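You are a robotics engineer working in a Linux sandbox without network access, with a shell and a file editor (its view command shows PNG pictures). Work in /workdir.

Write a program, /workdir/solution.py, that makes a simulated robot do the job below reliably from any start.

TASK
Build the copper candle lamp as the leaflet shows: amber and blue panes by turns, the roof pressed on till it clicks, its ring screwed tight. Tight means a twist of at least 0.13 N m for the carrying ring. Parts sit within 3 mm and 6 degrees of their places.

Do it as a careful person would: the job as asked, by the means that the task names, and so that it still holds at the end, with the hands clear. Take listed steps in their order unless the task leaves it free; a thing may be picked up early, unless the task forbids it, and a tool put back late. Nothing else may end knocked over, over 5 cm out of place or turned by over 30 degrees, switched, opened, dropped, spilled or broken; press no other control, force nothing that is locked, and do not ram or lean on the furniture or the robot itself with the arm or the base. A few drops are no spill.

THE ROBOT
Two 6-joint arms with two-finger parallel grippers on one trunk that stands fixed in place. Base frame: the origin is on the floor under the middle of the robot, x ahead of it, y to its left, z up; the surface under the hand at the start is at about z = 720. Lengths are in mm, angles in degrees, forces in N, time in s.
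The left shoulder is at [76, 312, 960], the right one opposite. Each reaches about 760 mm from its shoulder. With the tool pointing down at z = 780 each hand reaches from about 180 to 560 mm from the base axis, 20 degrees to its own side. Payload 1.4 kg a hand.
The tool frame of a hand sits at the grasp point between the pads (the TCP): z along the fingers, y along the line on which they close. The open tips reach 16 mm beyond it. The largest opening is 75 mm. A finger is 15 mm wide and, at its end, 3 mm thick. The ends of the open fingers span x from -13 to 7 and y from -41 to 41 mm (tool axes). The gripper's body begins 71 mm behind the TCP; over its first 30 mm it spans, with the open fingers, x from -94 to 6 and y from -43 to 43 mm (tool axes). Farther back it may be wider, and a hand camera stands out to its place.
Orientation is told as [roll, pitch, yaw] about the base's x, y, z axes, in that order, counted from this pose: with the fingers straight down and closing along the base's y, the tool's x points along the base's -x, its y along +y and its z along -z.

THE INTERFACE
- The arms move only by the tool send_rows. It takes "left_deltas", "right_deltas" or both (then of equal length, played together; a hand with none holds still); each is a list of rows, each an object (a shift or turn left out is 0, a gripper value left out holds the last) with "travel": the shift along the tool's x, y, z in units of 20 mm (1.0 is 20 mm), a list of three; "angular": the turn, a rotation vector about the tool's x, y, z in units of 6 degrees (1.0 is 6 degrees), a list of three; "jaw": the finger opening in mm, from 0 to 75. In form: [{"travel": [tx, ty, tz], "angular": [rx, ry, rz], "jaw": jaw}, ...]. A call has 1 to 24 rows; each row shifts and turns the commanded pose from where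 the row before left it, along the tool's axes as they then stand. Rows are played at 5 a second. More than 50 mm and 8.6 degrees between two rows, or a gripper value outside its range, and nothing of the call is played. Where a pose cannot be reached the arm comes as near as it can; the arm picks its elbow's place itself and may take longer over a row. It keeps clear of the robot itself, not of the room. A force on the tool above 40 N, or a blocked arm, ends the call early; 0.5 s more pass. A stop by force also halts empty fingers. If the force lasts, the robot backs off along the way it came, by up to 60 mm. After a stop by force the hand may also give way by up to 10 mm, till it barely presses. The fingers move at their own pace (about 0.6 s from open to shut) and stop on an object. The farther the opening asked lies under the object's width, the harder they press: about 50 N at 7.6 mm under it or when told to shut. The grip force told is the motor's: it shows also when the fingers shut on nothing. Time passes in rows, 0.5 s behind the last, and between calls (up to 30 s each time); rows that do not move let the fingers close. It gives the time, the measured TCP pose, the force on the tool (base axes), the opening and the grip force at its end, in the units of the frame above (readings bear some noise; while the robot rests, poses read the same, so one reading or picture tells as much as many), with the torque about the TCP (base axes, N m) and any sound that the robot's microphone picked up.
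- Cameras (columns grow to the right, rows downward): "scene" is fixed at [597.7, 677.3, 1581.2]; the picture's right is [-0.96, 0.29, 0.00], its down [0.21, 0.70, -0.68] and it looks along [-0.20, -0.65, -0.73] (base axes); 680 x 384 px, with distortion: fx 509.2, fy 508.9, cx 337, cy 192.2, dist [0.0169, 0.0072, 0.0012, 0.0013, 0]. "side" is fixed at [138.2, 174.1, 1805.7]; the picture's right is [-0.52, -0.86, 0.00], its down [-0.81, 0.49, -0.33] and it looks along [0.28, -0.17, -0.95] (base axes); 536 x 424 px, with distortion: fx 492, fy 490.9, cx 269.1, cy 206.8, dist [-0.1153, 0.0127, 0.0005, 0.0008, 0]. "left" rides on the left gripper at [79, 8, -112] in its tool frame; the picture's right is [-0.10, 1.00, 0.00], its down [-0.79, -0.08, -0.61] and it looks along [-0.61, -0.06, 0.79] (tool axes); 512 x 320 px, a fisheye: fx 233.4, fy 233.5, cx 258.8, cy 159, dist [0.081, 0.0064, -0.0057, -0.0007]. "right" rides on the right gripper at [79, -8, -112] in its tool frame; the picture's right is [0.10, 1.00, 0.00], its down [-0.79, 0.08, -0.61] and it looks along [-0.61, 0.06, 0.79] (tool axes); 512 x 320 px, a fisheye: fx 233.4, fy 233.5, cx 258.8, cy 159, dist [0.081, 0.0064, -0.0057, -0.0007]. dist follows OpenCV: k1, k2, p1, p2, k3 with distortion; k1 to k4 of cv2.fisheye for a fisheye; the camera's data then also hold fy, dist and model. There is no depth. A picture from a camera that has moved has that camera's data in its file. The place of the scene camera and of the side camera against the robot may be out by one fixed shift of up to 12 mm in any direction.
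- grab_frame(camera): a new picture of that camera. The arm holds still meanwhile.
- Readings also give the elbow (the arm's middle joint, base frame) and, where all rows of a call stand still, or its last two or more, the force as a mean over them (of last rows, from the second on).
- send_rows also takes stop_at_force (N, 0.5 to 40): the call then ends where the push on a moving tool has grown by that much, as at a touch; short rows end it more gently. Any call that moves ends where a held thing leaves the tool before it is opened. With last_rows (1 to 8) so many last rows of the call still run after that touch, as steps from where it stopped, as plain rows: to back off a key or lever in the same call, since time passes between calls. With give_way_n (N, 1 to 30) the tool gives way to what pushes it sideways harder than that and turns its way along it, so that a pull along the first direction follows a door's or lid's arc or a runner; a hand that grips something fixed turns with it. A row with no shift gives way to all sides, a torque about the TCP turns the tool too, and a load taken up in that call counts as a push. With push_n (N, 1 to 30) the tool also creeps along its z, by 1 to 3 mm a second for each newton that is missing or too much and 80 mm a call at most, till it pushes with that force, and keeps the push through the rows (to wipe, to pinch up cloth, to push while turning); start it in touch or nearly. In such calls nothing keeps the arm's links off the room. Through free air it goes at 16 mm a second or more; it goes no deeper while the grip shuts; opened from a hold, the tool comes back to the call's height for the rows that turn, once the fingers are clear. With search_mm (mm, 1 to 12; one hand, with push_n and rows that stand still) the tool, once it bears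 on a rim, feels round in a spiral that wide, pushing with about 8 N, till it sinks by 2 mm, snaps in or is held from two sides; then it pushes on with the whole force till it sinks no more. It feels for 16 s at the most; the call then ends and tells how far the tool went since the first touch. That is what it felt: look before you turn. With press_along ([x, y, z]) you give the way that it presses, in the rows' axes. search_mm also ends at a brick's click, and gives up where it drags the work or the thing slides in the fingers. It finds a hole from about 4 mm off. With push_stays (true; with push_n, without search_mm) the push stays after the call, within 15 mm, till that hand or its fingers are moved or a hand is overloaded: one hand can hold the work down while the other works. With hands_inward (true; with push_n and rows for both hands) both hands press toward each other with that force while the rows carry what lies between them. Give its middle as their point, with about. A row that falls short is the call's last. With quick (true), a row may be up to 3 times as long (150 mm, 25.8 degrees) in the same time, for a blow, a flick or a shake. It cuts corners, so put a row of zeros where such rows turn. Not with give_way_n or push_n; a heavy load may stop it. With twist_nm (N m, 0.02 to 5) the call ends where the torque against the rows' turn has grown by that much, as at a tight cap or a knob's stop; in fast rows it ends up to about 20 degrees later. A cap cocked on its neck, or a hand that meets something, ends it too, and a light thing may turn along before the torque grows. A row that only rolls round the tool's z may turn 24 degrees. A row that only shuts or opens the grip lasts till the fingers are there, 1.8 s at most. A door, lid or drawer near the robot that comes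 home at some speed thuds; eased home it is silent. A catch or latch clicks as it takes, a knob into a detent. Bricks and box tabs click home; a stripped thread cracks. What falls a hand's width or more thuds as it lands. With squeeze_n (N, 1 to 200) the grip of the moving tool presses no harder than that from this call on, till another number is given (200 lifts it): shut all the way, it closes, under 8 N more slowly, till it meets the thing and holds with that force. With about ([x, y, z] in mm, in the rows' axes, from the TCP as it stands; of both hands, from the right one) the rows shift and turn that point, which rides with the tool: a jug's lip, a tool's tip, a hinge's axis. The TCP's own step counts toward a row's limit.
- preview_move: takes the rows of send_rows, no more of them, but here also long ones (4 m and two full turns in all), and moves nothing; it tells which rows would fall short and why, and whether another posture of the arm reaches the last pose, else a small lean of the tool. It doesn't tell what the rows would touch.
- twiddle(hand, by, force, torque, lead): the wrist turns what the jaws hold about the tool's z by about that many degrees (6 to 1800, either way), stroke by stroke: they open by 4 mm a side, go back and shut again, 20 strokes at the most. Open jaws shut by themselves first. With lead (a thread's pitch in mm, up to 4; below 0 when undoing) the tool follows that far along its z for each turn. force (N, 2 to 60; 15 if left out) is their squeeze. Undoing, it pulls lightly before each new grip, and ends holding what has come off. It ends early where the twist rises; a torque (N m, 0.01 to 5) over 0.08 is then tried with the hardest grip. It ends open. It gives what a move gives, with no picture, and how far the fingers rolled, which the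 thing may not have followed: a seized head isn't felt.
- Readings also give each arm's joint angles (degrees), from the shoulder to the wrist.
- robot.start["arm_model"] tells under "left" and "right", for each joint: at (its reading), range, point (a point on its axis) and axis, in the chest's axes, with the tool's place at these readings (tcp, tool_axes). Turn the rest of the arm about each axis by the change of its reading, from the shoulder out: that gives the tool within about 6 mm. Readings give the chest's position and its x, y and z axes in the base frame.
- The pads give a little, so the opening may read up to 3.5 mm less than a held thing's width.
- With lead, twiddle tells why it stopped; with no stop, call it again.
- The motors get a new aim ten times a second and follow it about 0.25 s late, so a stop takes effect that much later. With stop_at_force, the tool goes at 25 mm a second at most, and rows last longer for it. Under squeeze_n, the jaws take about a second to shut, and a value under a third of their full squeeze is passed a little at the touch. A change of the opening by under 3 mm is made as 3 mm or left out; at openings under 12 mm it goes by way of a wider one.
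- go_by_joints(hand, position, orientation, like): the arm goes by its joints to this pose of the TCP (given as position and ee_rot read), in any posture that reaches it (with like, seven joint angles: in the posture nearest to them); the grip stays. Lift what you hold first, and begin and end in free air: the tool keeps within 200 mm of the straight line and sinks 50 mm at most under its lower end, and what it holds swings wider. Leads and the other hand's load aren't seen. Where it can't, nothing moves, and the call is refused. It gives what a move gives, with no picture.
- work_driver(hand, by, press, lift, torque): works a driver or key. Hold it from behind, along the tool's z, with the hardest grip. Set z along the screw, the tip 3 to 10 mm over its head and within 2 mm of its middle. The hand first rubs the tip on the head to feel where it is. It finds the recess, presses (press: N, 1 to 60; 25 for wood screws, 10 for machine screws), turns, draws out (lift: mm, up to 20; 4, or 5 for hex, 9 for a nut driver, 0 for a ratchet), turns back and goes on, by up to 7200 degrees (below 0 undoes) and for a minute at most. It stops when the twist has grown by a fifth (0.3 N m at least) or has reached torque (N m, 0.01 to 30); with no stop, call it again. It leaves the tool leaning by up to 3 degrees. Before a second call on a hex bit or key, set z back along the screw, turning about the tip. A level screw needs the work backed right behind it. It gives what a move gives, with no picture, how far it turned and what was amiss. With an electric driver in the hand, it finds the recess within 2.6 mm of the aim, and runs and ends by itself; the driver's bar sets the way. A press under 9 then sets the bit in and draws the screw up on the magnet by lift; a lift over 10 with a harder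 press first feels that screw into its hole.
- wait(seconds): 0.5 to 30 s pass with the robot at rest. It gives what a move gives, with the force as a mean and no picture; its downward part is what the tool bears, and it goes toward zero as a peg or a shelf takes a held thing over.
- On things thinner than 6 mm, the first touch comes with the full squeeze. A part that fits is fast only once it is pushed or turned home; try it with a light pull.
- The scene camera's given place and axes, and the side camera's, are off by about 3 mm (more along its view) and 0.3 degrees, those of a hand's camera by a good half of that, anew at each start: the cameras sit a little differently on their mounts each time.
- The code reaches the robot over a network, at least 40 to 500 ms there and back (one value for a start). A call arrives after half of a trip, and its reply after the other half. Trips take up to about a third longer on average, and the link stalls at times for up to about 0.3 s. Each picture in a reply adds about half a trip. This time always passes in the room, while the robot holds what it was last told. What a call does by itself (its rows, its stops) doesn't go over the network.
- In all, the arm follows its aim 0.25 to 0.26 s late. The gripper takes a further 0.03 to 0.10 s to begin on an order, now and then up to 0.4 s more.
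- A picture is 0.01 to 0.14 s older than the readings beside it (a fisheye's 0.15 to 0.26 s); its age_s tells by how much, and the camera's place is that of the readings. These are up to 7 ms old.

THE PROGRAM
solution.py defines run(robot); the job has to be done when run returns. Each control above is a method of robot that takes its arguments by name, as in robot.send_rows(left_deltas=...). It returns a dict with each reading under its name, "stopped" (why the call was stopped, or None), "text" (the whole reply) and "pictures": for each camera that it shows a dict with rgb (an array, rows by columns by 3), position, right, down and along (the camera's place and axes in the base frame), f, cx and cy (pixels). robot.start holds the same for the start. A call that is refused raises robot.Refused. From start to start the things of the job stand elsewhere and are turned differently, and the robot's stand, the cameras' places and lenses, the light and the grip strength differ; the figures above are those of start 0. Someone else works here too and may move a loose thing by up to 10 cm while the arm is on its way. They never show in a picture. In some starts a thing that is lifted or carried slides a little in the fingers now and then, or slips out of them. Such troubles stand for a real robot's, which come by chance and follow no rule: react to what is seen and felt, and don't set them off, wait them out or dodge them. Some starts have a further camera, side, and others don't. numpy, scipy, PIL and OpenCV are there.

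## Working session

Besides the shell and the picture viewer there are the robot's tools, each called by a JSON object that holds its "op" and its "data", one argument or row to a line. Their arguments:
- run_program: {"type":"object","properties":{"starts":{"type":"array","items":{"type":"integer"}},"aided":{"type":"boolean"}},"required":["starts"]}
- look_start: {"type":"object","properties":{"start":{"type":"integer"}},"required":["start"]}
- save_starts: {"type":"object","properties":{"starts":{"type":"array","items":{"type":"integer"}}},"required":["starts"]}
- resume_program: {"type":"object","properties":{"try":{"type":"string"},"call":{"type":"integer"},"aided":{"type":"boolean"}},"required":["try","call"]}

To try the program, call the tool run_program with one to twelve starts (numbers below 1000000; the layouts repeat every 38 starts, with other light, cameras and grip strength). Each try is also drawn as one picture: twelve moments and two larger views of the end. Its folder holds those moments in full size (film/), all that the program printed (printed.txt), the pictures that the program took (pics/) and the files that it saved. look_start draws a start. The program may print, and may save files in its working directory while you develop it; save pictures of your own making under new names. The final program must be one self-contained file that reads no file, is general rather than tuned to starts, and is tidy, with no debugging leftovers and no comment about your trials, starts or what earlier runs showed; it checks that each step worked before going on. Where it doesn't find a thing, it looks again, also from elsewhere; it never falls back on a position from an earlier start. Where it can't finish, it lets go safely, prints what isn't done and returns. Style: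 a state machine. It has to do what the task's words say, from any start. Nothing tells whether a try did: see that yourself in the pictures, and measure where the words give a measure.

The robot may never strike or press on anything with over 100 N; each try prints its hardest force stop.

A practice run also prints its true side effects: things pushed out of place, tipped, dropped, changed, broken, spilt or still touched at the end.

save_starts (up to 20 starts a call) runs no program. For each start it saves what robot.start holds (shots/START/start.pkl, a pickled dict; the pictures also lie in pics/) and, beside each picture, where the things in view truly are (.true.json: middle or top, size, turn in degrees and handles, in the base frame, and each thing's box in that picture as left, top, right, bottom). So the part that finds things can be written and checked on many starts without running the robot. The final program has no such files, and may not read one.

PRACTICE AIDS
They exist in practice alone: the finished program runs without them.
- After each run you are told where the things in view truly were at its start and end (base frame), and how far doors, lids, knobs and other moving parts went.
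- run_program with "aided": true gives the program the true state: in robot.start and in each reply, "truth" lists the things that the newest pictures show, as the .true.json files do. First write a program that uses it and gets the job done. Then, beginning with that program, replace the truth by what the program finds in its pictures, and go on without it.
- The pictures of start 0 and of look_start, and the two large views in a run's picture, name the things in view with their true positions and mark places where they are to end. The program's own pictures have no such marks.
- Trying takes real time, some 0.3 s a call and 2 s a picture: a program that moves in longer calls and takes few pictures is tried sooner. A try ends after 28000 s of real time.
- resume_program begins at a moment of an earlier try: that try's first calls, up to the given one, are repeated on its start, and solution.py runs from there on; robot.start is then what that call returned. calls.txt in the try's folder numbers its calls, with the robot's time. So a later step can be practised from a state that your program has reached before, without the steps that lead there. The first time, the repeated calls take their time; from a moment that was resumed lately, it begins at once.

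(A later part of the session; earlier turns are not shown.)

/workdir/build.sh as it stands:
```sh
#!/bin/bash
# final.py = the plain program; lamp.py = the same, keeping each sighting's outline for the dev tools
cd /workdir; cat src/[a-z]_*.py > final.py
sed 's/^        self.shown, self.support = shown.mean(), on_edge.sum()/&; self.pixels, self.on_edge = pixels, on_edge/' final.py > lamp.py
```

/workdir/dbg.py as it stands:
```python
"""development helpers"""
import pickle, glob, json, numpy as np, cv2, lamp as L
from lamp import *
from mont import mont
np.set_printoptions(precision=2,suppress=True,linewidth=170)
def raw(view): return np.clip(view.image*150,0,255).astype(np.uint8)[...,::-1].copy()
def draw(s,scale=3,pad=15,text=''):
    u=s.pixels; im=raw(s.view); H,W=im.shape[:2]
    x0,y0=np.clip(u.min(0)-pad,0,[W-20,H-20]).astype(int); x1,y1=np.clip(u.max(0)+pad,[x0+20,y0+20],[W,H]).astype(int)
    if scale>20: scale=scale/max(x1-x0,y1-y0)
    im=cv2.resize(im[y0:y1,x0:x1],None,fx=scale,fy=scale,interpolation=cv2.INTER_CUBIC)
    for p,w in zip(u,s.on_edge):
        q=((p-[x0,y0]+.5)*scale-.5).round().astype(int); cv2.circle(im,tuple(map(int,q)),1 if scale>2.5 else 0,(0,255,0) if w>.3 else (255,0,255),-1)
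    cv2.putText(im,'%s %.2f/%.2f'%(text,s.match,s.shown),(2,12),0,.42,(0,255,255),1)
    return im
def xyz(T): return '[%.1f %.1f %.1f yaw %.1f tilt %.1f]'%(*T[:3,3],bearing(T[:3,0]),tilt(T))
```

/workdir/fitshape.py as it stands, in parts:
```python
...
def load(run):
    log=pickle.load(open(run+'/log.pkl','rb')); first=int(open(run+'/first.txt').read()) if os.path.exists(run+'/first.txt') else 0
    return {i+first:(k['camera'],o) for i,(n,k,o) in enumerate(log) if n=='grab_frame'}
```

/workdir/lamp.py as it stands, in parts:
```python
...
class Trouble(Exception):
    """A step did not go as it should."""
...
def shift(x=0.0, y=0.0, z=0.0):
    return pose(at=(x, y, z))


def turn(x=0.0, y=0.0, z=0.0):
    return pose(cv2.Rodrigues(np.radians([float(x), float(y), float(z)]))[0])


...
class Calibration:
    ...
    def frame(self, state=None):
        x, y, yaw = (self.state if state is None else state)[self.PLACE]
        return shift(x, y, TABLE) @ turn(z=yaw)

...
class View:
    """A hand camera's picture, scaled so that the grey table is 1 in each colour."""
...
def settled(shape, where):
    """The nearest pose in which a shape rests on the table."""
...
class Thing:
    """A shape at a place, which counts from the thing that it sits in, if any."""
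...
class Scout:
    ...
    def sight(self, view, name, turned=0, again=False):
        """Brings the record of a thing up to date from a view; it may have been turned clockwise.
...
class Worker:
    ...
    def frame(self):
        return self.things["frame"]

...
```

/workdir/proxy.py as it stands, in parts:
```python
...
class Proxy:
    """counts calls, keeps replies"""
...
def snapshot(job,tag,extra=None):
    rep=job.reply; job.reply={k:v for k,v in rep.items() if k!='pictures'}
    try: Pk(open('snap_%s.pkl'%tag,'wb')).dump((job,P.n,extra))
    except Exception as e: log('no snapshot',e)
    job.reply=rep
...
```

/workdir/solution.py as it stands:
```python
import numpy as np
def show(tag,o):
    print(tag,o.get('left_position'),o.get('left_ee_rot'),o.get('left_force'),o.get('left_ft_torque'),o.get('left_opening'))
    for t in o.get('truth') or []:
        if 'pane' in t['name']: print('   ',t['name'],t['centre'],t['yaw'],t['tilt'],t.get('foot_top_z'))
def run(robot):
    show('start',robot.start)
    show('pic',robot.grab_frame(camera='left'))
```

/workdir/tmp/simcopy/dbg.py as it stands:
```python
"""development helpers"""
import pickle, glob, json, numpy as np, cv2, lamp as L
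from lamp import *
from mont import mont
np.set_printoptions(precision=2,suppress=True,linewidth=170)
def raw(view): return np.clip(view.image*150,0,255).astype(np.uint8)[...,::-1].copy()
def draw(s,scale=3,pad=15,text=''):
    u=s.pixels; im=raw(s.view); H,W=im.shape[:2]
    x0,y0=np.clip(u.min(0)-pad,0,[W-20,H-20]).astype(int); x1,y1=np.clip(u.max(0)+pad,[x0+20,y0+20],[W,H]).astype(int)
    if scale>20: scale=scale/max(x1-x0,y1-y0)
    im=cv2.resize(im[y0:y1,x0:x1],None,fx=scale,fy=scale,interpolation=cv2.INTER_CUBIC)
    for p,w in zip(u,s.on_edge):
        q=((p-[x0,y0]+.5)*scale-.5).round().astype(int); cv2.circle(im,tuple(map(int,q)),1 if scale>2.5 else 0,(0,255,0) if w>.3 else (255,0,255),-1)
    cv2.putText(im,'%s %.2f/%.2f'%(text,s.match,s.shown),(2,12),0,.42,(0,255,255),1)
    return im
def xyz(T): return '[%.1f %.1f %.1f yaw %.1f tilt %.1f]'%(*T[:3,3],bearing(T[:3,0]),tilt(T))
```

```bash
cd /workdir && cat > mkjob.py <<'E'
"""rebuild a Job from the pictures of a plain run"""
import sys, json, glob, pickle, os
import numpy as np
from PIL import Image
from proxy import *
import proxy
class Run:
    def __init__(s,run):
        s.dir='runs/'+run; n=run.split('start')[1]
        class R: pass
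        r=R(); r.start=pickle.load(open(f'shots/{n}/start.pkl','rb')); r.Refused=Exception
        s.job=Job(Proxy(r)); proxy.LOG=sys.stdout
        s.ids=sorted({int(os.path.basename(f)[:3]) for f in glob.glob(f'{s.dir}/pics/*.json')})[1:]
    def view(s,k):
        f=glob.glob(f'{s.dir}/pics/{k:03d}_*.json')[0]
        d=json.load(open(f)); d['rgb']=np.array(Image.open(f[:-5]+'.png').convert('RGB'))
        return View('left' if 'left' in f else 'right', d, s.job.calibration)
    def survey(s):
        sc=s.job.scout; todo=iter(s.ids); n=[0]
        sc.survey_views=lambda: [s.view(next(todo)) for _ in range(10)]
        def close(*a,**k):
            n[0]+=1
            return s.view(next(todo)) if n[0]<=10 else None
        sc.close_view=close; park=Arm.park; Arm.park=lambda a: None
        sc.survey(); Arm.park=park; del sc.survey_views, sc.close_view
        s.job.surveyed=True
    def mount(s,frame,panes={}):
        j=s.job; T=j.things; T['frame'].place=frame
        T['holder']=Thing(HOLDER,shift(z=HOLDER_SEAT),T['frame']); T['candle']=Thing(CANDLE,shift(z=CANDLE_SEAT),T['frame'])
        for n,p in panes.items():
            T[n]=Thing(SHAPES[n],min(SLOTS,key=lambda q:np.linalg.norm((frame@q)[:2,3]-p)),T['frame'])
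        j.left=[n for n in j.left if n not in ('holder','candle',*panes)]
    def lost(s,name):
        j=s.job; t=j.things[name]; j.things[name]=Thing(t.shape,settled(t.shape,t.pose)); j.room.missing.add(name)
        j.trouble=Trouble('slip'); j.setbacks=1; j.plan=Plan(1,name)
    def save(s,call):
        proxy.P.n=call; cwd=os.getcwd(); os.chdir(s.dir); snapshot(s.job,'built%d'%call,'recover'); os.chdir(cwd)
if __name__=='__main__':
    r=Run('071_start187'); r.survey(); print({n:xyz(t.pose) for n,t in r.job.things.items() if 'pane' not in n})
    r.mount(shift(324,11,720)@turn(z=-137)); print([k for k in r.ids if 110<k<136])
    r.job.scout.sight(r.view([k for k in r.ids if k<135][-5]),'frame',again=True)
    r.lost('amber pane 2'); r.save(129)
    r=Run('071_start191'); r.survey(); print({n:xyz(t.pose) for n,t in r.job.things.items() if 'pane' not in n})
    r.mount(r.job.things['frame'].pose,{'amber pane 1':(482,-45),'amber pane 2':(393,-16),'amber pane 3':(462,47),'blue pane 1':(409,35),'blue pane 3':(498,7)})
    r.lost('blue pane 2'); r.save(270)
E
python mkjob.py 2>&1 | cut -c1-330; sed -n 266,300p runs/071_start191/calls.txt | tr '\n' ';'
```

```text
[0] cand roof 20 [(0.71, 0.89, 486, -372, 0), (0.49, 0.86, 487, -372, 0), (0.17, 0.36, 483, -365, 0)]
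[0] cand rack 20 [(0.56, 0.81, 477, 158, 0), (0.41, 0.62, 428, 148, 0), (0.22, 0.45, 491, 74, 0)]
[0] cand holder 20 [(0.41, 0.89, 303, -94, 0), (0.25, 0.63, 297, -119, 96), (0.16, 0.39, 347, -262, 96)]
[0] cand ring 20 [(0.54, 0.78, 345, -306, 102), (0.12, 0.25, 356, -300, 102), (0.12, 0.27, 342, -297, 102)]
[0] cand candle 20 [(0.46, 0.77, 330, 157, 0), (0.15, 0.46, 380, 411, 0), (0.1, 0.33, 460, 422, 0)]
{'frame': '[458.8 -44.5 720.0 yaw 14.7 tilt 0.0]', 'roof': '[486.9 -372.0 720.6 yaw 38.0 tilt 0.1]', 'rack': '[477.3 158.4 720.7 yaw -170.6 tilt 0.7]', 'holder': '[303.6 -94.8 719.7 yaw 1.2 tilt 0.0]', 'ring': '[345.7 -306.4 733.2 yaw 165.8 tilt 102.5]', 'candle': '[330.5 157.5 719.8 yaw -0.9 tilt 0.1]'}
[112, 114, 116, 119, 126, 128, 131, 133, 135]
[0]   see frame 0.00/0.34 [324.0 11.0 720.0 yaw -137.0 tilt 0.0] 
Traceback (most recent call last):
  File "/workdir/mkjob.py", line 41, in <module>
    r.job.scout.sight(r.view([k for k in r.ids if k<135][-5]),'frame',again=True)
    ~~~~~~~~~~~~~~~~~^^^^^^^^^^^^^^^^^^^^^^^^^^^^^^^^^^^^^^^^^^^^^^^^^^^^^^^^^^^^
  File "/workdir/proxy.py", line 67, in w
    try: s=g(sc,view,what,*a,**k); return s
           ~^^^^^^^^^^^^^^^^^^^^^
  File "/workdir/lamp.py", line 1336, in sight
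    raise Lost(name)
lamp.Lost: the frame is not where it was
266 375.6 s grab_frame;267 377.0 s send_rows;268 377.2 s grab_frame;269 379.2 s send_rows;270 381.4 s send_rows;271 383.1 s wait;272 384.2 s send_rows;273 385.9 s send_rows;274 387.0 s send_rows;275 389.0 s send_rows;276 389.1 s grab_frame;277 393.5 s send_rows;278 393.8 s grab_frame;279 399.5 s send_rows;280 400.8 s send_rows;281 400.9 s grab_frame;282 403.8 s send_rows;283 406.1 s send_rows;284 406.4 s grab_frame;285 409.2 s send_rows;286 409.4 s grab_frame;287 411.4 s send_rows;288 411.6 s grab_frame;289 413.0 s send_rows;290 413.2 s grab_frame;291 415.1 s send_rows;292 415.3 s grab_frame;293 416.8 s send_rows;294 418.9 s send_rows;295 420.6 s send_rows;296 420.8 s grab_frame;297 422.0 s send_rows;298 428.2 s send_rows;299 430.7 s send_rows;300 434.8 s send_rows;
```

```bash
cd /workdir && ./build.sh && cmp final.py tmp/final_071.py && cp final.py solution.py && wc -l src/*.py final.py
```

```text
   245 src/a_geometry.py
   209 src/b_shapes.py
   237 src/c_vision.py
   382 src/d_motion.py
   330 src/e_scout.py
   324 src/f_plan.py
   357 src/g_work.py
   153 src/h_job.py
  2237 final.py
  4474 total
```

```bash
cd /workdir && cat src/h_job.py
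```

```text
# ---------------------------------------------------------------- the job

ORDER = ("holder", "candle", *RACK_SLOTS, "roof", "ring")
MOST_SETBACKS, MOST_MOVES, MOST_STROKES = 6, 3, 40


class Job:
    """The state machine: each state is a method that returns the next one."""

    def __init__(self, robot):
        self.robot, self.reply, self.sounds = robot, robot.start, set()
        self.calibration, self.room = Calibration(robot.start), Room()
        self.things = self.room.things
        self.arms = {side: Arm(self, side) for side in SHOULDER}
        self.scout, self.planner = Scout(self), Planner(self)
        self.worker = Worker(self)
        self.left, self.plan, self.trouble = list(ORDER), Plan(), None
        self.surveyed = self.snug = self.tight = False
        self.setbacks = self.moves = self.strokes = 0

    def run(self):
        state = self.survey
        while state:
            try:
                state = state()
            except (Trouble, self.robot.Refused) as trouble:
                print("Setback:", trouble)
                self.trouble = trouble
                self.setbacks += 1
                for arm in self.arms.values():
                    arm.mishaps += [] if arm.parked else [arm.aim]
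                state = self.report if state == self.withdraw else self.recover if self.setbacks <= MOST_SETBACKS else self.withdraw

    @property
    def holding(self):
        return next((arm for arm in self.arms.values() if arm.held), None)

    def survey(self):
        self.scout.survey()
        self.surveyed = True
        return self.choose

    def choose(self):
        """Plans the next part, and first makes things handier if that is needed."""
        if not self.left:
            return self.screw
        if self.left[0] == "roof" and self.things["frame"].shape is ROOFED_FRAME:
            return self.press_roof
        self.plan = self.planner.part(self.left)
        if self.plan.rating < HANDY and self.moves < MOST_MOVES:
            plan = self.planner.sliding(self.left)
            plan = best_of([plan, self.planner.moving(self.left)]) if plan.rating < HANDY / 2 else plan
            if plan.rating > 1.5 * self.plan.rating + 0.02:
                self.plan = plan
                return self.slide_frame if plan.name == "frame" else self.move_part
        if self.plan.rating < HANDY / 2 and self.room.widen(10):
            return self.choose
        if self.plan.arm is None:
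            raise Trouble(f"no hand can put the {self.left[0]} in")
        return self.pick

    def slide_frame(self):
        self.worker.slide_frame(self.plan.arm, self.plan.grip, self.plan.spot)
        self.moves += 1
        return self.choose

    def move_part(self):
        self.worker.pick(self.plan.arm, self.plan.name, self.plan.grip)
        self.worker.set_down(self.plan.arm, self.plan.spot)
        self.moves += 1
        return self.choose

    def pick(self):
        self.worker.pick(self.plan.arm, self.plan.name, self.plan.grip)
        return self.hand_over if self.plan.meeting else self.put_in

    def hand_over(self):
        self.worker.hand_over(self.plan.arm, *self.plan.meeting)
        return self.put_in

    def put_in(self):
        arm, worker = self.holding, self.worker
        fit = {HOLDER: worker.fit_inside, CANDLE: worker.fit_inside, ROOF: worker.fit_roof, RING: worker.fit_ring}
        self.sounds.clear()
        fit.get(arm.held.shape, worker.fit_pane)(arm, worker.carry(arm, self.plan.seats))
        return self.press_roof if self.left[0] == "roof" else self.next_part

    def press_roof(self):
        self.plan = self.planner.pressing()
        self.worker.press_roof(self.plan.arm, self.plan.grip)
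        return self.next_part

    def next_part(self):
        self.left.remove(self.plan.name)
        self.note_progress()
        return self.choose

    def note_progress(self):
        self.setbacks = self.moves = 0
        for arm in self.arms.values():
            arm.mishaps.clear()

    def screw(self):
        self.strokes += 1
        if self.strokes > MOST_STROKES:
            return self.withdraw
        arm, handling, grip, angle = self.planner.stroke(self.snug)
        self.worker.grip_ring(arm, handling, grip)
        self.snug, self.tight = self.worker.turn_ring(arm, handling, angle)
        self.note_progress()
        return self.withdraw if self.tight else self.screw

    def recover(self):
        """Gets the hands clear, finds again what has gone astray, and takes the work up where it stands."""
        self.reply = self.robot.wait(seconds=1)
        for arm in self.arms.values():
            arm.check_hold()
        for arm in self.arms.values():
            self.worker.back_off(arm)
        if not self.surveyed:
            return self.survey
        if isinstance(self.trouble, Lost):
            self.room.missing.add(self.trouble.name)
        for name in sorted(self.room.missing, key=list(SHAPES).index):
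            self.scout.search(name)
            self.room.missing.remove(name)
        mounted = {name for name, thing in self.things.items() if thing.parent is self.things["frame"]}
        if self.left and self.plan.name in mounted & set(self.left):
            return self.next_part
        self.left = self.left or ([] if "ring" in mounted else ["ring"])
        arm = self.holding
        if arm and self.plan.seats and not isinstance(self.trouble, Awkward) and self.worker.inspect(arm):
            return self.hand_over if self.plan.meeting and arm is self.plan.arm else self.put_in
        if arm:
            self.scout.search(self.worker.put_aside(arm))
        return self.choose

    def withdraw(self):
        """Lets go safely and takes the hands clear."""
        for arm in self.arms.values():
            self.worker.back_off(arm)
            if arm.held:
                self.worker.put_aside(arm)
            arm.park()
        return self.report

    def report(self):
        undone = [f"the {name} is not put in" for name in self.left] + ([] if self.tight else ["the ring is not screwed tight"])
        print("Not done: " + "; ".join(undone) if undone else "The lamp is built.")


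def run(robot):
    Job(robot).run()
```

```bash
cd /workdir && cat src/g_work.py
```

```text
# ---------------------------------------------------------------- handling the parts

TIGHT = 0.25
CLICK = "snap"
HEIGHT_BIAS = 1.5
WIGGLE = [(0, 0), (0, 2), (-1, 3), (1, 4), (-1.5, 5), (1.5, 6), (0, 6)]


def untwisted(shape, where, like):
    """For a round part, the same pose turned about its own axis to be nearest to another."""
    if shape not in (HOLDER, CANDLE):
        return where
    return where @ turn(z=bearing((inverse(where) @ like)[:3, 0]))


class Worker:
    """Carries the plans out, by sight and feel."""

    def __init__(self, job):
        self.scout, self.planner, self.things, self.sounds = job.scout, job.planner, job.room.things, job.sounds

    @property
    def frame(self):
        return self.things["frame"]

    # -- picking up and letting go

    def check_place(self, arm, name, again=False):
        """Sights a thing that the hand is making for; tells how far that moved its record."""
        thing, before = self.things[name], self.things[name].pose
        self.scout.sight(arm.look(), name, again=again)
        thing.pose = untwisted(thing.shape, thing.pose, before)
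        return gap(before, thing.pose)[0]

    def close_in(self, arm, name, grip, tolerance):
        """Moves the hand, by sight, to a pose given in a thing's frame."""
        thing = self.things[name]
        arm.nudge(thing.pose @ grip @ inverse(arm.pose))
        for _ in range(3):
            if self.check_place(arm, name, again=True) > 12:
                raise Lost(name)
            if np.linalg.norm((inverse(arm.pose) @ thing.pose @ grip)[:3, 3] * [0.7, 1, 0.6]) < tolerance:
                return
            arm.nudge(thing.pose @ grip @ inverse(arm.pose))

    def grasp(self, arm, name, grip):
        thing = self.things[name]
        handling = handling_of(thing)
        arm.other.park()
        arm.jaws(handling.gape)
        if thing.askew:
            self.scout.look_over(arm, name)
        arm.travel(thing.pose @ grip @ STANDOFF)
        self.check_place(arm, name, again=thing.askew)
        self.close_in(arm, name, grip @ shift(z=-22), 3)
        self.close_in(arm, name, grip, 1.8)
        if handling.dip:
            arm.glide(arm.aim @ shift(z=handling.dip), speed=20, rest=1)
        if not arm.close_on(handling):
            raise Lost(name)

    def pick(self, arm, name, grip):
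        self.grasp(arm, name, grip)
        thing = self.things.pop(name)
        arm.hold(name, thing.pose)
        arm.glide(shift(z=handling_of(thing).lift) @ arm.aim, rest=1)
        self.scout.sight_held(arm.look(), arm, JUST_GRIPPED)

    def hand_over(self, giver, meeting, grip):
        taker, handling = giver.other, HANDLING[giver.held.shape]
        taker.jaws(handling.gape)
        giver.travel(meeting)
        taker.travel(giver.held.pose @ grip @ STANDOFF)
        for back in (22, 0, 0):
            self.scout.sight_held(taker.look(), giver, FROM_OTHER_HAND)
            taker.nudge(giver.held.pose @ grip @ shift(z=-back) @ inverse(taker.pose))
        if not taker.close_on(handling):
            raise Trouble(f"the {taker.side} hand did not get hold of the {giver.held_name}")
        where = giver.held.pose
        taker.hold(giver.held_name, where if where[:3, 2] @ taker.pose[:3, 2] < 0 else where @ PANE_FLIP)
        giver.release(14)
        giver.glide(giver.aim @ STANDOFF, rest=1)
        self.scout.sight_held(giver.look(), taker, FROM_OTHER_HAND)

    def let_go(self, arm, place, parent=None):
        """Opens the fingers, draws the hand back and records the part at a place."""
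        self.things[arm.held_name] = Thing(arm.held.shape, place, parent)
        arm.release()
        arm.glide(shift(z=30) @ arm.aim, rest=1)

    def set_down(self, arm, where):
        arm.travel(shift(z=30) @ where @ inverse(arm.held.place))
        arm.nudge(shift(z=-2) @ where @ inverse(arm.held.pose))
        self.let_go(arm, where)

    def put_aside(self, arm):
        """Sets the held part down on a free spot of the table, the way it is nearest to resting, or a pane in the rack."""
        name, rack = arm.held_name, self.things["rack"]
        slots = [slot @ turn(z=yaw) for slot in self.scout.free_slots(name) for yaw in (0, 180)] if name in RACK_SLOTS else []
        where = self.planner.free_place(arm, settled(arm.held.shape, arm.held.pose), [rack.pose @ slot for slot in slots])
        if where is None:
            raise Trouble(f"there is no place for the {name}")
        self.set_down(arm, where)
        return name

    def inspect(self, arm):
        """Looks at the held part anew, with the bare table behind it; tells whether it may go on in this grip."""
        lowest = apply(arm.held.pose, arm.held.shape.hull)[:, 2].min()
        where = self.planner.free_place(arm, shift(z=TABLE + 60 - lowest) @ arm.held.pose)
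        if where is None:
            return True
        arm.travel(where @ inverse(arm.held.place))
        return self.scout.sight_held(arm.look(), arm, JUST_GRIPPED).match > 0.5 and arm.held.shape is not CANDLE

    def slide_frame(self, arm, grip, spot):
        """Slides the frame by a post, or lifts the roofed lamp by its knob; the arm trails under the load and is aimed beyond."""
        self.grasp(arm, "frame", grip)
        hand, held = (inverse(self.frame.pose) @ tool for tool in (arm.aim, arm.pose))
        lift = HANDLING[FRAME].lift if self.frame.shape is FRAME else 24
        way = [shift(z=lift) @ between(self.frame.pose, spot, share) @ hand for share in np.linspace(0, 1, 5)]
        stopped = arm.glide(*way, speed=50, spin=15, rest=1)
        short = np.clip((spot @ held - arm.pose)[:2, 3], -15, 15)
        way = [shift(*short, z) @ spot @ hand for z in (lift, lift / 2)] + [spot @ hand]
        stopped = stopped or arm.glide(*way, speed=25, rest=1)
        self.frame.pose = arm.aim @ inverse(hand)
        arm.release(20)
        arm.glide(shift(z=30) @ arm.aim, rest=1)
        if stopped:
            raise Lost("frame")
        self.scout.sight(arm.look(), "frame")

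    def back_off(self, arm):
        """Lifts a hand, and what it holds, clear of the work."""
        arm.resume()
        height = 40
        if not arm.held:
            arm.release(12)
        elif np.linalg.norm((arm.held.centre - self.frame.centre)[:2]) < 100:
            lowest = apply(arm.held.pose, arm.held.shape.hull)[:, 2].min()
            height = max(TABLE + self.frame.shape.height + 25 - lowest, 10)
        heights = [z for z in np.linspace(0, height, 9)[1:] if arm.margin(shift(z=z) @ arm.pose) > 0]
        if heights and not arm.parked:
            arm.glide(shift(z=heights[-1]) @ arm.aim, rest=1)

    # -- putting in

    def watch(self, arm, part=True, frame=True, again=True):
        """Sights the held part and the frame in one picture; the roof hides the frame from its own hand."""
        observed = arm.held.shape is ROOF
        view = (arm.other if observed else arm).look()
        if part and self.scout.sight_held(view, arm, FROM_OTHER_HAND if observed else UNMOVED).match < 0.2:
            raise Trouble(f"the {arm.held_name} does not show as it was held")
        if frame:
            self.scout.sight(view, "frame", again=again)
        if arm.held.shape is CANDLE:
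            self.scout.sight_across(view, arm)
            self.scout.sight_cup(view)

    def offset(self, arm, place):
        return (inverse(self.frame.pose) @ arm.held.pose)[:3, 3] - place[:3, 3]

    def align(self, arm, place, tolerance, **watched):
        """Brings the held part to a place in the lamp, by sight; only the first move may go down."""
        for attempt in range(6):
            goal = untwisted(arm.held.shape, self.frame.pose @ place, arm.held.pose)
            too_high = max(arm.held.pose[2, 3] - goal[2, 3], 0) if attempt else 0
            arm.nudge(shift(z=too_high) @ goal @ inverse(arm.held.pose))
            self.watch(arm, **watched)
            if np.linalg.norm(self.offset(arm, place)[:2]) < tolerance:
                return

    @staticmethod
    def post_observer(arm, target, leans):
        """Sets the other hand where its camera sees a point from the side."""
        observer, across = arm.other, arm.pose[:3, 1]

        def merit(tool):
            sight = target - apply(tool, observer.eye)
            square = abs(unit(sight) @ across) + unit(sight)[2] - abs(unit(sight) @ tool[:3, 1]) / 3
            return square - np.linalg.norm(sight) / 300 + min(observer.margin(tool), 20) / 100

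        spots = [tool for distance in (220, 260, 310, 370)
                 for tool in observer.viewpoints(target, distance, leans, (-0.5, -0.25, 0, 0.25, 0.5))]
        observer.travel(*sorted(spots, key=merit, reverse=True)[:12:2])

    def carry(self, arm, seats):
        """Takes the held part to above the best of its seats; returns that seat."""
        handling, grip = HANDLING[arm.held.shape], inverse(arm.held.place)
        rate = self.planner.rate_place(arm, arm.held_name)
        seat = max(seats, key=lambda seat: rate(grip, seat))
        if rate(grip, seat) <= 0:
            raise Awkward(f"the {arm.held_name} can't be put in as it is held")
        arm.other.park()
        arm.travel(shift(z=handling.hover) @ self.frame.pose @ seat @ grip)
        return seat

    def fit_inside(self, arm, seat):
        """Lowers the holder or the candle between the posts and presses it into its seat, if need be nearer or farther."""
        handling = HANDLING[arm.held.shape]
        self.watch(arm, part=False, again=False)
        self.align(arm, shift(z=handling.hover) @ seat, 3, part=False)
        to_camera = unit((inverse(self.frame.pose) @ arm.pose)[:3, 0] * [1, 1, 0])
        for nearer, feel in ((-0.2, {}), (-0.7, {}), (-2, {}), (1.5, {}), (-0.5, {"search_mm": 3})):
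            for height, tolerance in ((22, 2.5), (6, 1.0)):
                self.align(arm, shift(*nearer * to_camera + (handling.entry + height) * UP) @ seat, tolerance, part=False)
            arm.press(6, rows=10, **feel)
            self.watch(arm, part=False)
            if np.all(np.abs(self.offset(arm, seat)) < [8, 8, handling.entry / 3 + 1]):
                return self.let_go(arm, seat, self.frame)
            self.correct_depth(arm, handling.entry + HEIGHT_BIAS - self.offset(arm, seat)[2])
            arm.lift_off()
        raise Trouble(f"the {arm.held_name} does not go into its seat")

    @staticmethod
    def correct_depth(arm, higher):
        """Brings a held part's record near the height of what it has touched, along the line of sight, where it is least sure."""
        sight = arm.held.pose[:3, 3] - apply(arm.pose, arm.eye)
        if 1.8 < abs(higher) < 12:
            arm.held.pose = shift(*0.75 * sight * higher / sight[2]) @ arm.held.pose

    def probe_grooves(self, arm, seat, way):
        """Moves a pane by (aside, depth) steps, counted from the posts' tops; tells whether it has followed them in."""
        entry, across = HANDLING[arm.held.shape].entry, arm.held.pose[:3, 1]
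        height = self.offset(arm, seat)[2] - entry
        arm.glide(*[shift(*(aside * across - (height + depth) * UP)) @ arm.aim for aside, depth in way], speed=15, rest=2)
        self.watch(arm)
        beside, _, height = inverse(seat)[:3, :3] @ self.offset(arm, seat)
        return abs(beside) < 3 and entry - height > 0.75 * way[-1][1] - 2

    def fit_pane(self, arm, seat):
        """Finds the grooves with the pane's lower corners, lowers it as far as the fingers allow and lets it slide home."""
        name, handling = arm.held_name, HANDLING[arm.held.shape]
        self.watch(arm, again=False)
        for beside in (0, 0, 1.2, -1.2, 0, 0):
            self.align(arm, shift(z=handling.entry + 5) @ seat @ shift(x=beside), 1.0)
            start = arm.aim
            if all(self.probe_grooves(arm, seat, way) for way in (WIGGLE, [(0, 15)])):
                break
            arm.glide(start, shift(z=18) @ start, speed=30, rest=1)
            self.watch(arm)
        else:
            raise Trouble(f"the {name} does not find its grooves")
        lowest = drop_height(arm.held.shape, seat @ inverse(arm.held.place))
        for height in (lowest / 2 + 47, lowest):
            arm.nudge(self.frame.pose @ shift(z=height) @ seat @ inverse(arm.held.pose))
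            if self.offset(arm, seat)[2] > height + 10:
                raise Trouble(f"the {name} does not run down its grooves")
        self.let_go(arm, seat, self.frame)
        if not self.scout.shows_seated(arm.look(), self.things[name]):
            raise Lost(name)

    def fit_roof(self, arm, seat):
        """Lowers the roof until its skirt goes over the posts."""
        handling = HANDLING[ROOF]
        self.post_observer(arm, apply(self.frame.pose, seat[:3, 3]), (35, 45, 55))
        self.watch(arm, again=False)
        for _ in range(4):
            self.align(arm, shift(z=handling.entry + 14) @ seat, 2)
            self.align(arm, shift(z=handling.entry + 4) @ seat, 1.2, frame=False)
            arm.press(5, search_mm=4)
            self.watch(arm, frame=False)
            if self.offset(arm, seat)[2] < 5:
                break
            arm.lift_off()
        else:
            raise Trouble("the roof does not go over the posts")
        self.let_go(arm, seat, self.frame)
        self.frame.shape = ROOFED_FRAME
        del self.things["roof"]

    def press_roof(self, arm, grip):
        """Presses on the knob, harder and harder, until the roof clicks; else takes the roof off again."""
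        self.grasp(arm, "frame", grip)
        start = arm.aim
        for _ in range(20):
            force = np.array(arm.reading("force"))
            if CLICK in self.sounds or force[2] > 34:
                break
            arm.glide(shift(*0.5 * force[:2], -2.5) @ arm.aim, rest=2)
        arm.glide(start, speed=30, rest=1)
        if CLICK not in self.sounds:
            self.frame.shape = FRAME
            arm.hold("roof", self.frame.pose @ shift(z=ROOF_SEAT))
            raise Trouble("the roof does not click")
        arm.release(20)
        arm.glide(shift(z=40) @ arm.aim, rest=1)
        self.scout.sight(arm.look(), "frame")

    # -- the ring

    def measure_ring(self, arm):
        """Takes the held ring's place over the stud from the side, and the lamp's from the hand's own camera."""
        view = arm.other.look()
        self.scout.sight_held(view, arm, FROM_OTHER_HAND)
        self.scout.sight(view, "frame")
        seen = inverse(self.frame.pose) @ arm.held.pose
        view = arm.look()
        self.scout.sight(view, "frame")
        place = inverse(arm.pose) @ self.frame.pose @ seen
        lean = np.degrees(np.arctan2(place[0, 2], place[2, 2]))
        arm.held.place = shift(place[0, 3], 0, place[2, 3]) @ turn(y=lean) @ turn(z=0 if place[1, 1] > 0 else 180)
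        self.scout.sight_across(view, arm)

    def fit_ring(self, arm, seat):
        """Sets the ring on the stud and gives it its first turn."""
        handling = HANDLING[RING]
        self.post_observer(arm, apply(self.frame.pose, seat[:3, 3]), (15, 25, 35, 45))
        self.measure_ring(arm)
        for feel in ({}, {"search_mm": 3}, {"search_mm": 3}, {"search_mm": 4}):
            self.align(arm, shift(z=handling.entry + 10) @ seat, 2)
            self.measure_ring(arm)
            self.align(arm, shift(z=handling.entry + 3) @ seat, 1.0)
            arm.press(4, rows=8, **feel)
            place = self.scout.ring_on_stud(arm.look(), arm.held.pose)
            if place is not None and place[2, 3] < THREAD_START + 1.5:
                break
            arm.lift_off(18)
        else:
            raise Trouble("the ring does not go on the stud")
        arm.other.park()
        self.things["ring"] = Thing(RING, place, self.frame)
        arm.held = arm.held_name = None
        self.turn_ring(arm, handling, FIRST_STROKE)

    def check_ring(self, arm, turned=0):
        if not self.scout.sight_ring(arm.look(), turned):
            raise Lost("ring")

    def grip_ring(self, arm, handling, grip):
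        ring = self.things["ring"]
        arm.other.park()
        arm.jaws(handling.gape)
        arm.travel(shift(z=handling.lift) @ ring.pose @ grip)
        for _ in range(2):
            self.check_ring(arm)
            if gap(ring.pose @ grip, arm.pose)[1] > 20:
                raise Trouble("the ring is not turned as it was")
            arm.nudge(ring.pose @ grip @ inverse(arm.pose))
        if not arm.close_on(handling):
            raise Trouble("the fingers did not close on the ring")

    def turn_ring(self, arm, handling, angle):
        """Gives the ring a stroke; tells whether it is snug, as it resists, and tight, as it takes the whole lamp along."""
        ring, yaw = self.things["ring"], bearing(self.frame.pose[:3, 0])
        gone = arm.twist(ring.pose[:3, 3], angle, 5, twist_nm=0.2)
        snug = bool(arm.job.reply["stopped"])
        if gone < angle - 10 and handling is not RING_BY_RIM:
            gone += arm.twist(ring.pose[:3, 3], min(25, angle - gone), 2.5)
        torque = arm.reading("ft_torque")[2]
        ring.place = ring.place @ turn(z=-gone)
        arm.jaws(handling.gape)
        arm.glide(shift(z=handling.lift) @ arm.aim, rest=1)
        self.check_ring(arm, min(gone, 44))
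        taken_along = 8 < (yaw - bearing(self.frame.pose[:3, 0])) % 60 < 52
        return snug, handling is not RING_BY_RIM and torque > TIGHT and taken_along and ring.place[2, 3] < THREAD_START - 1
```

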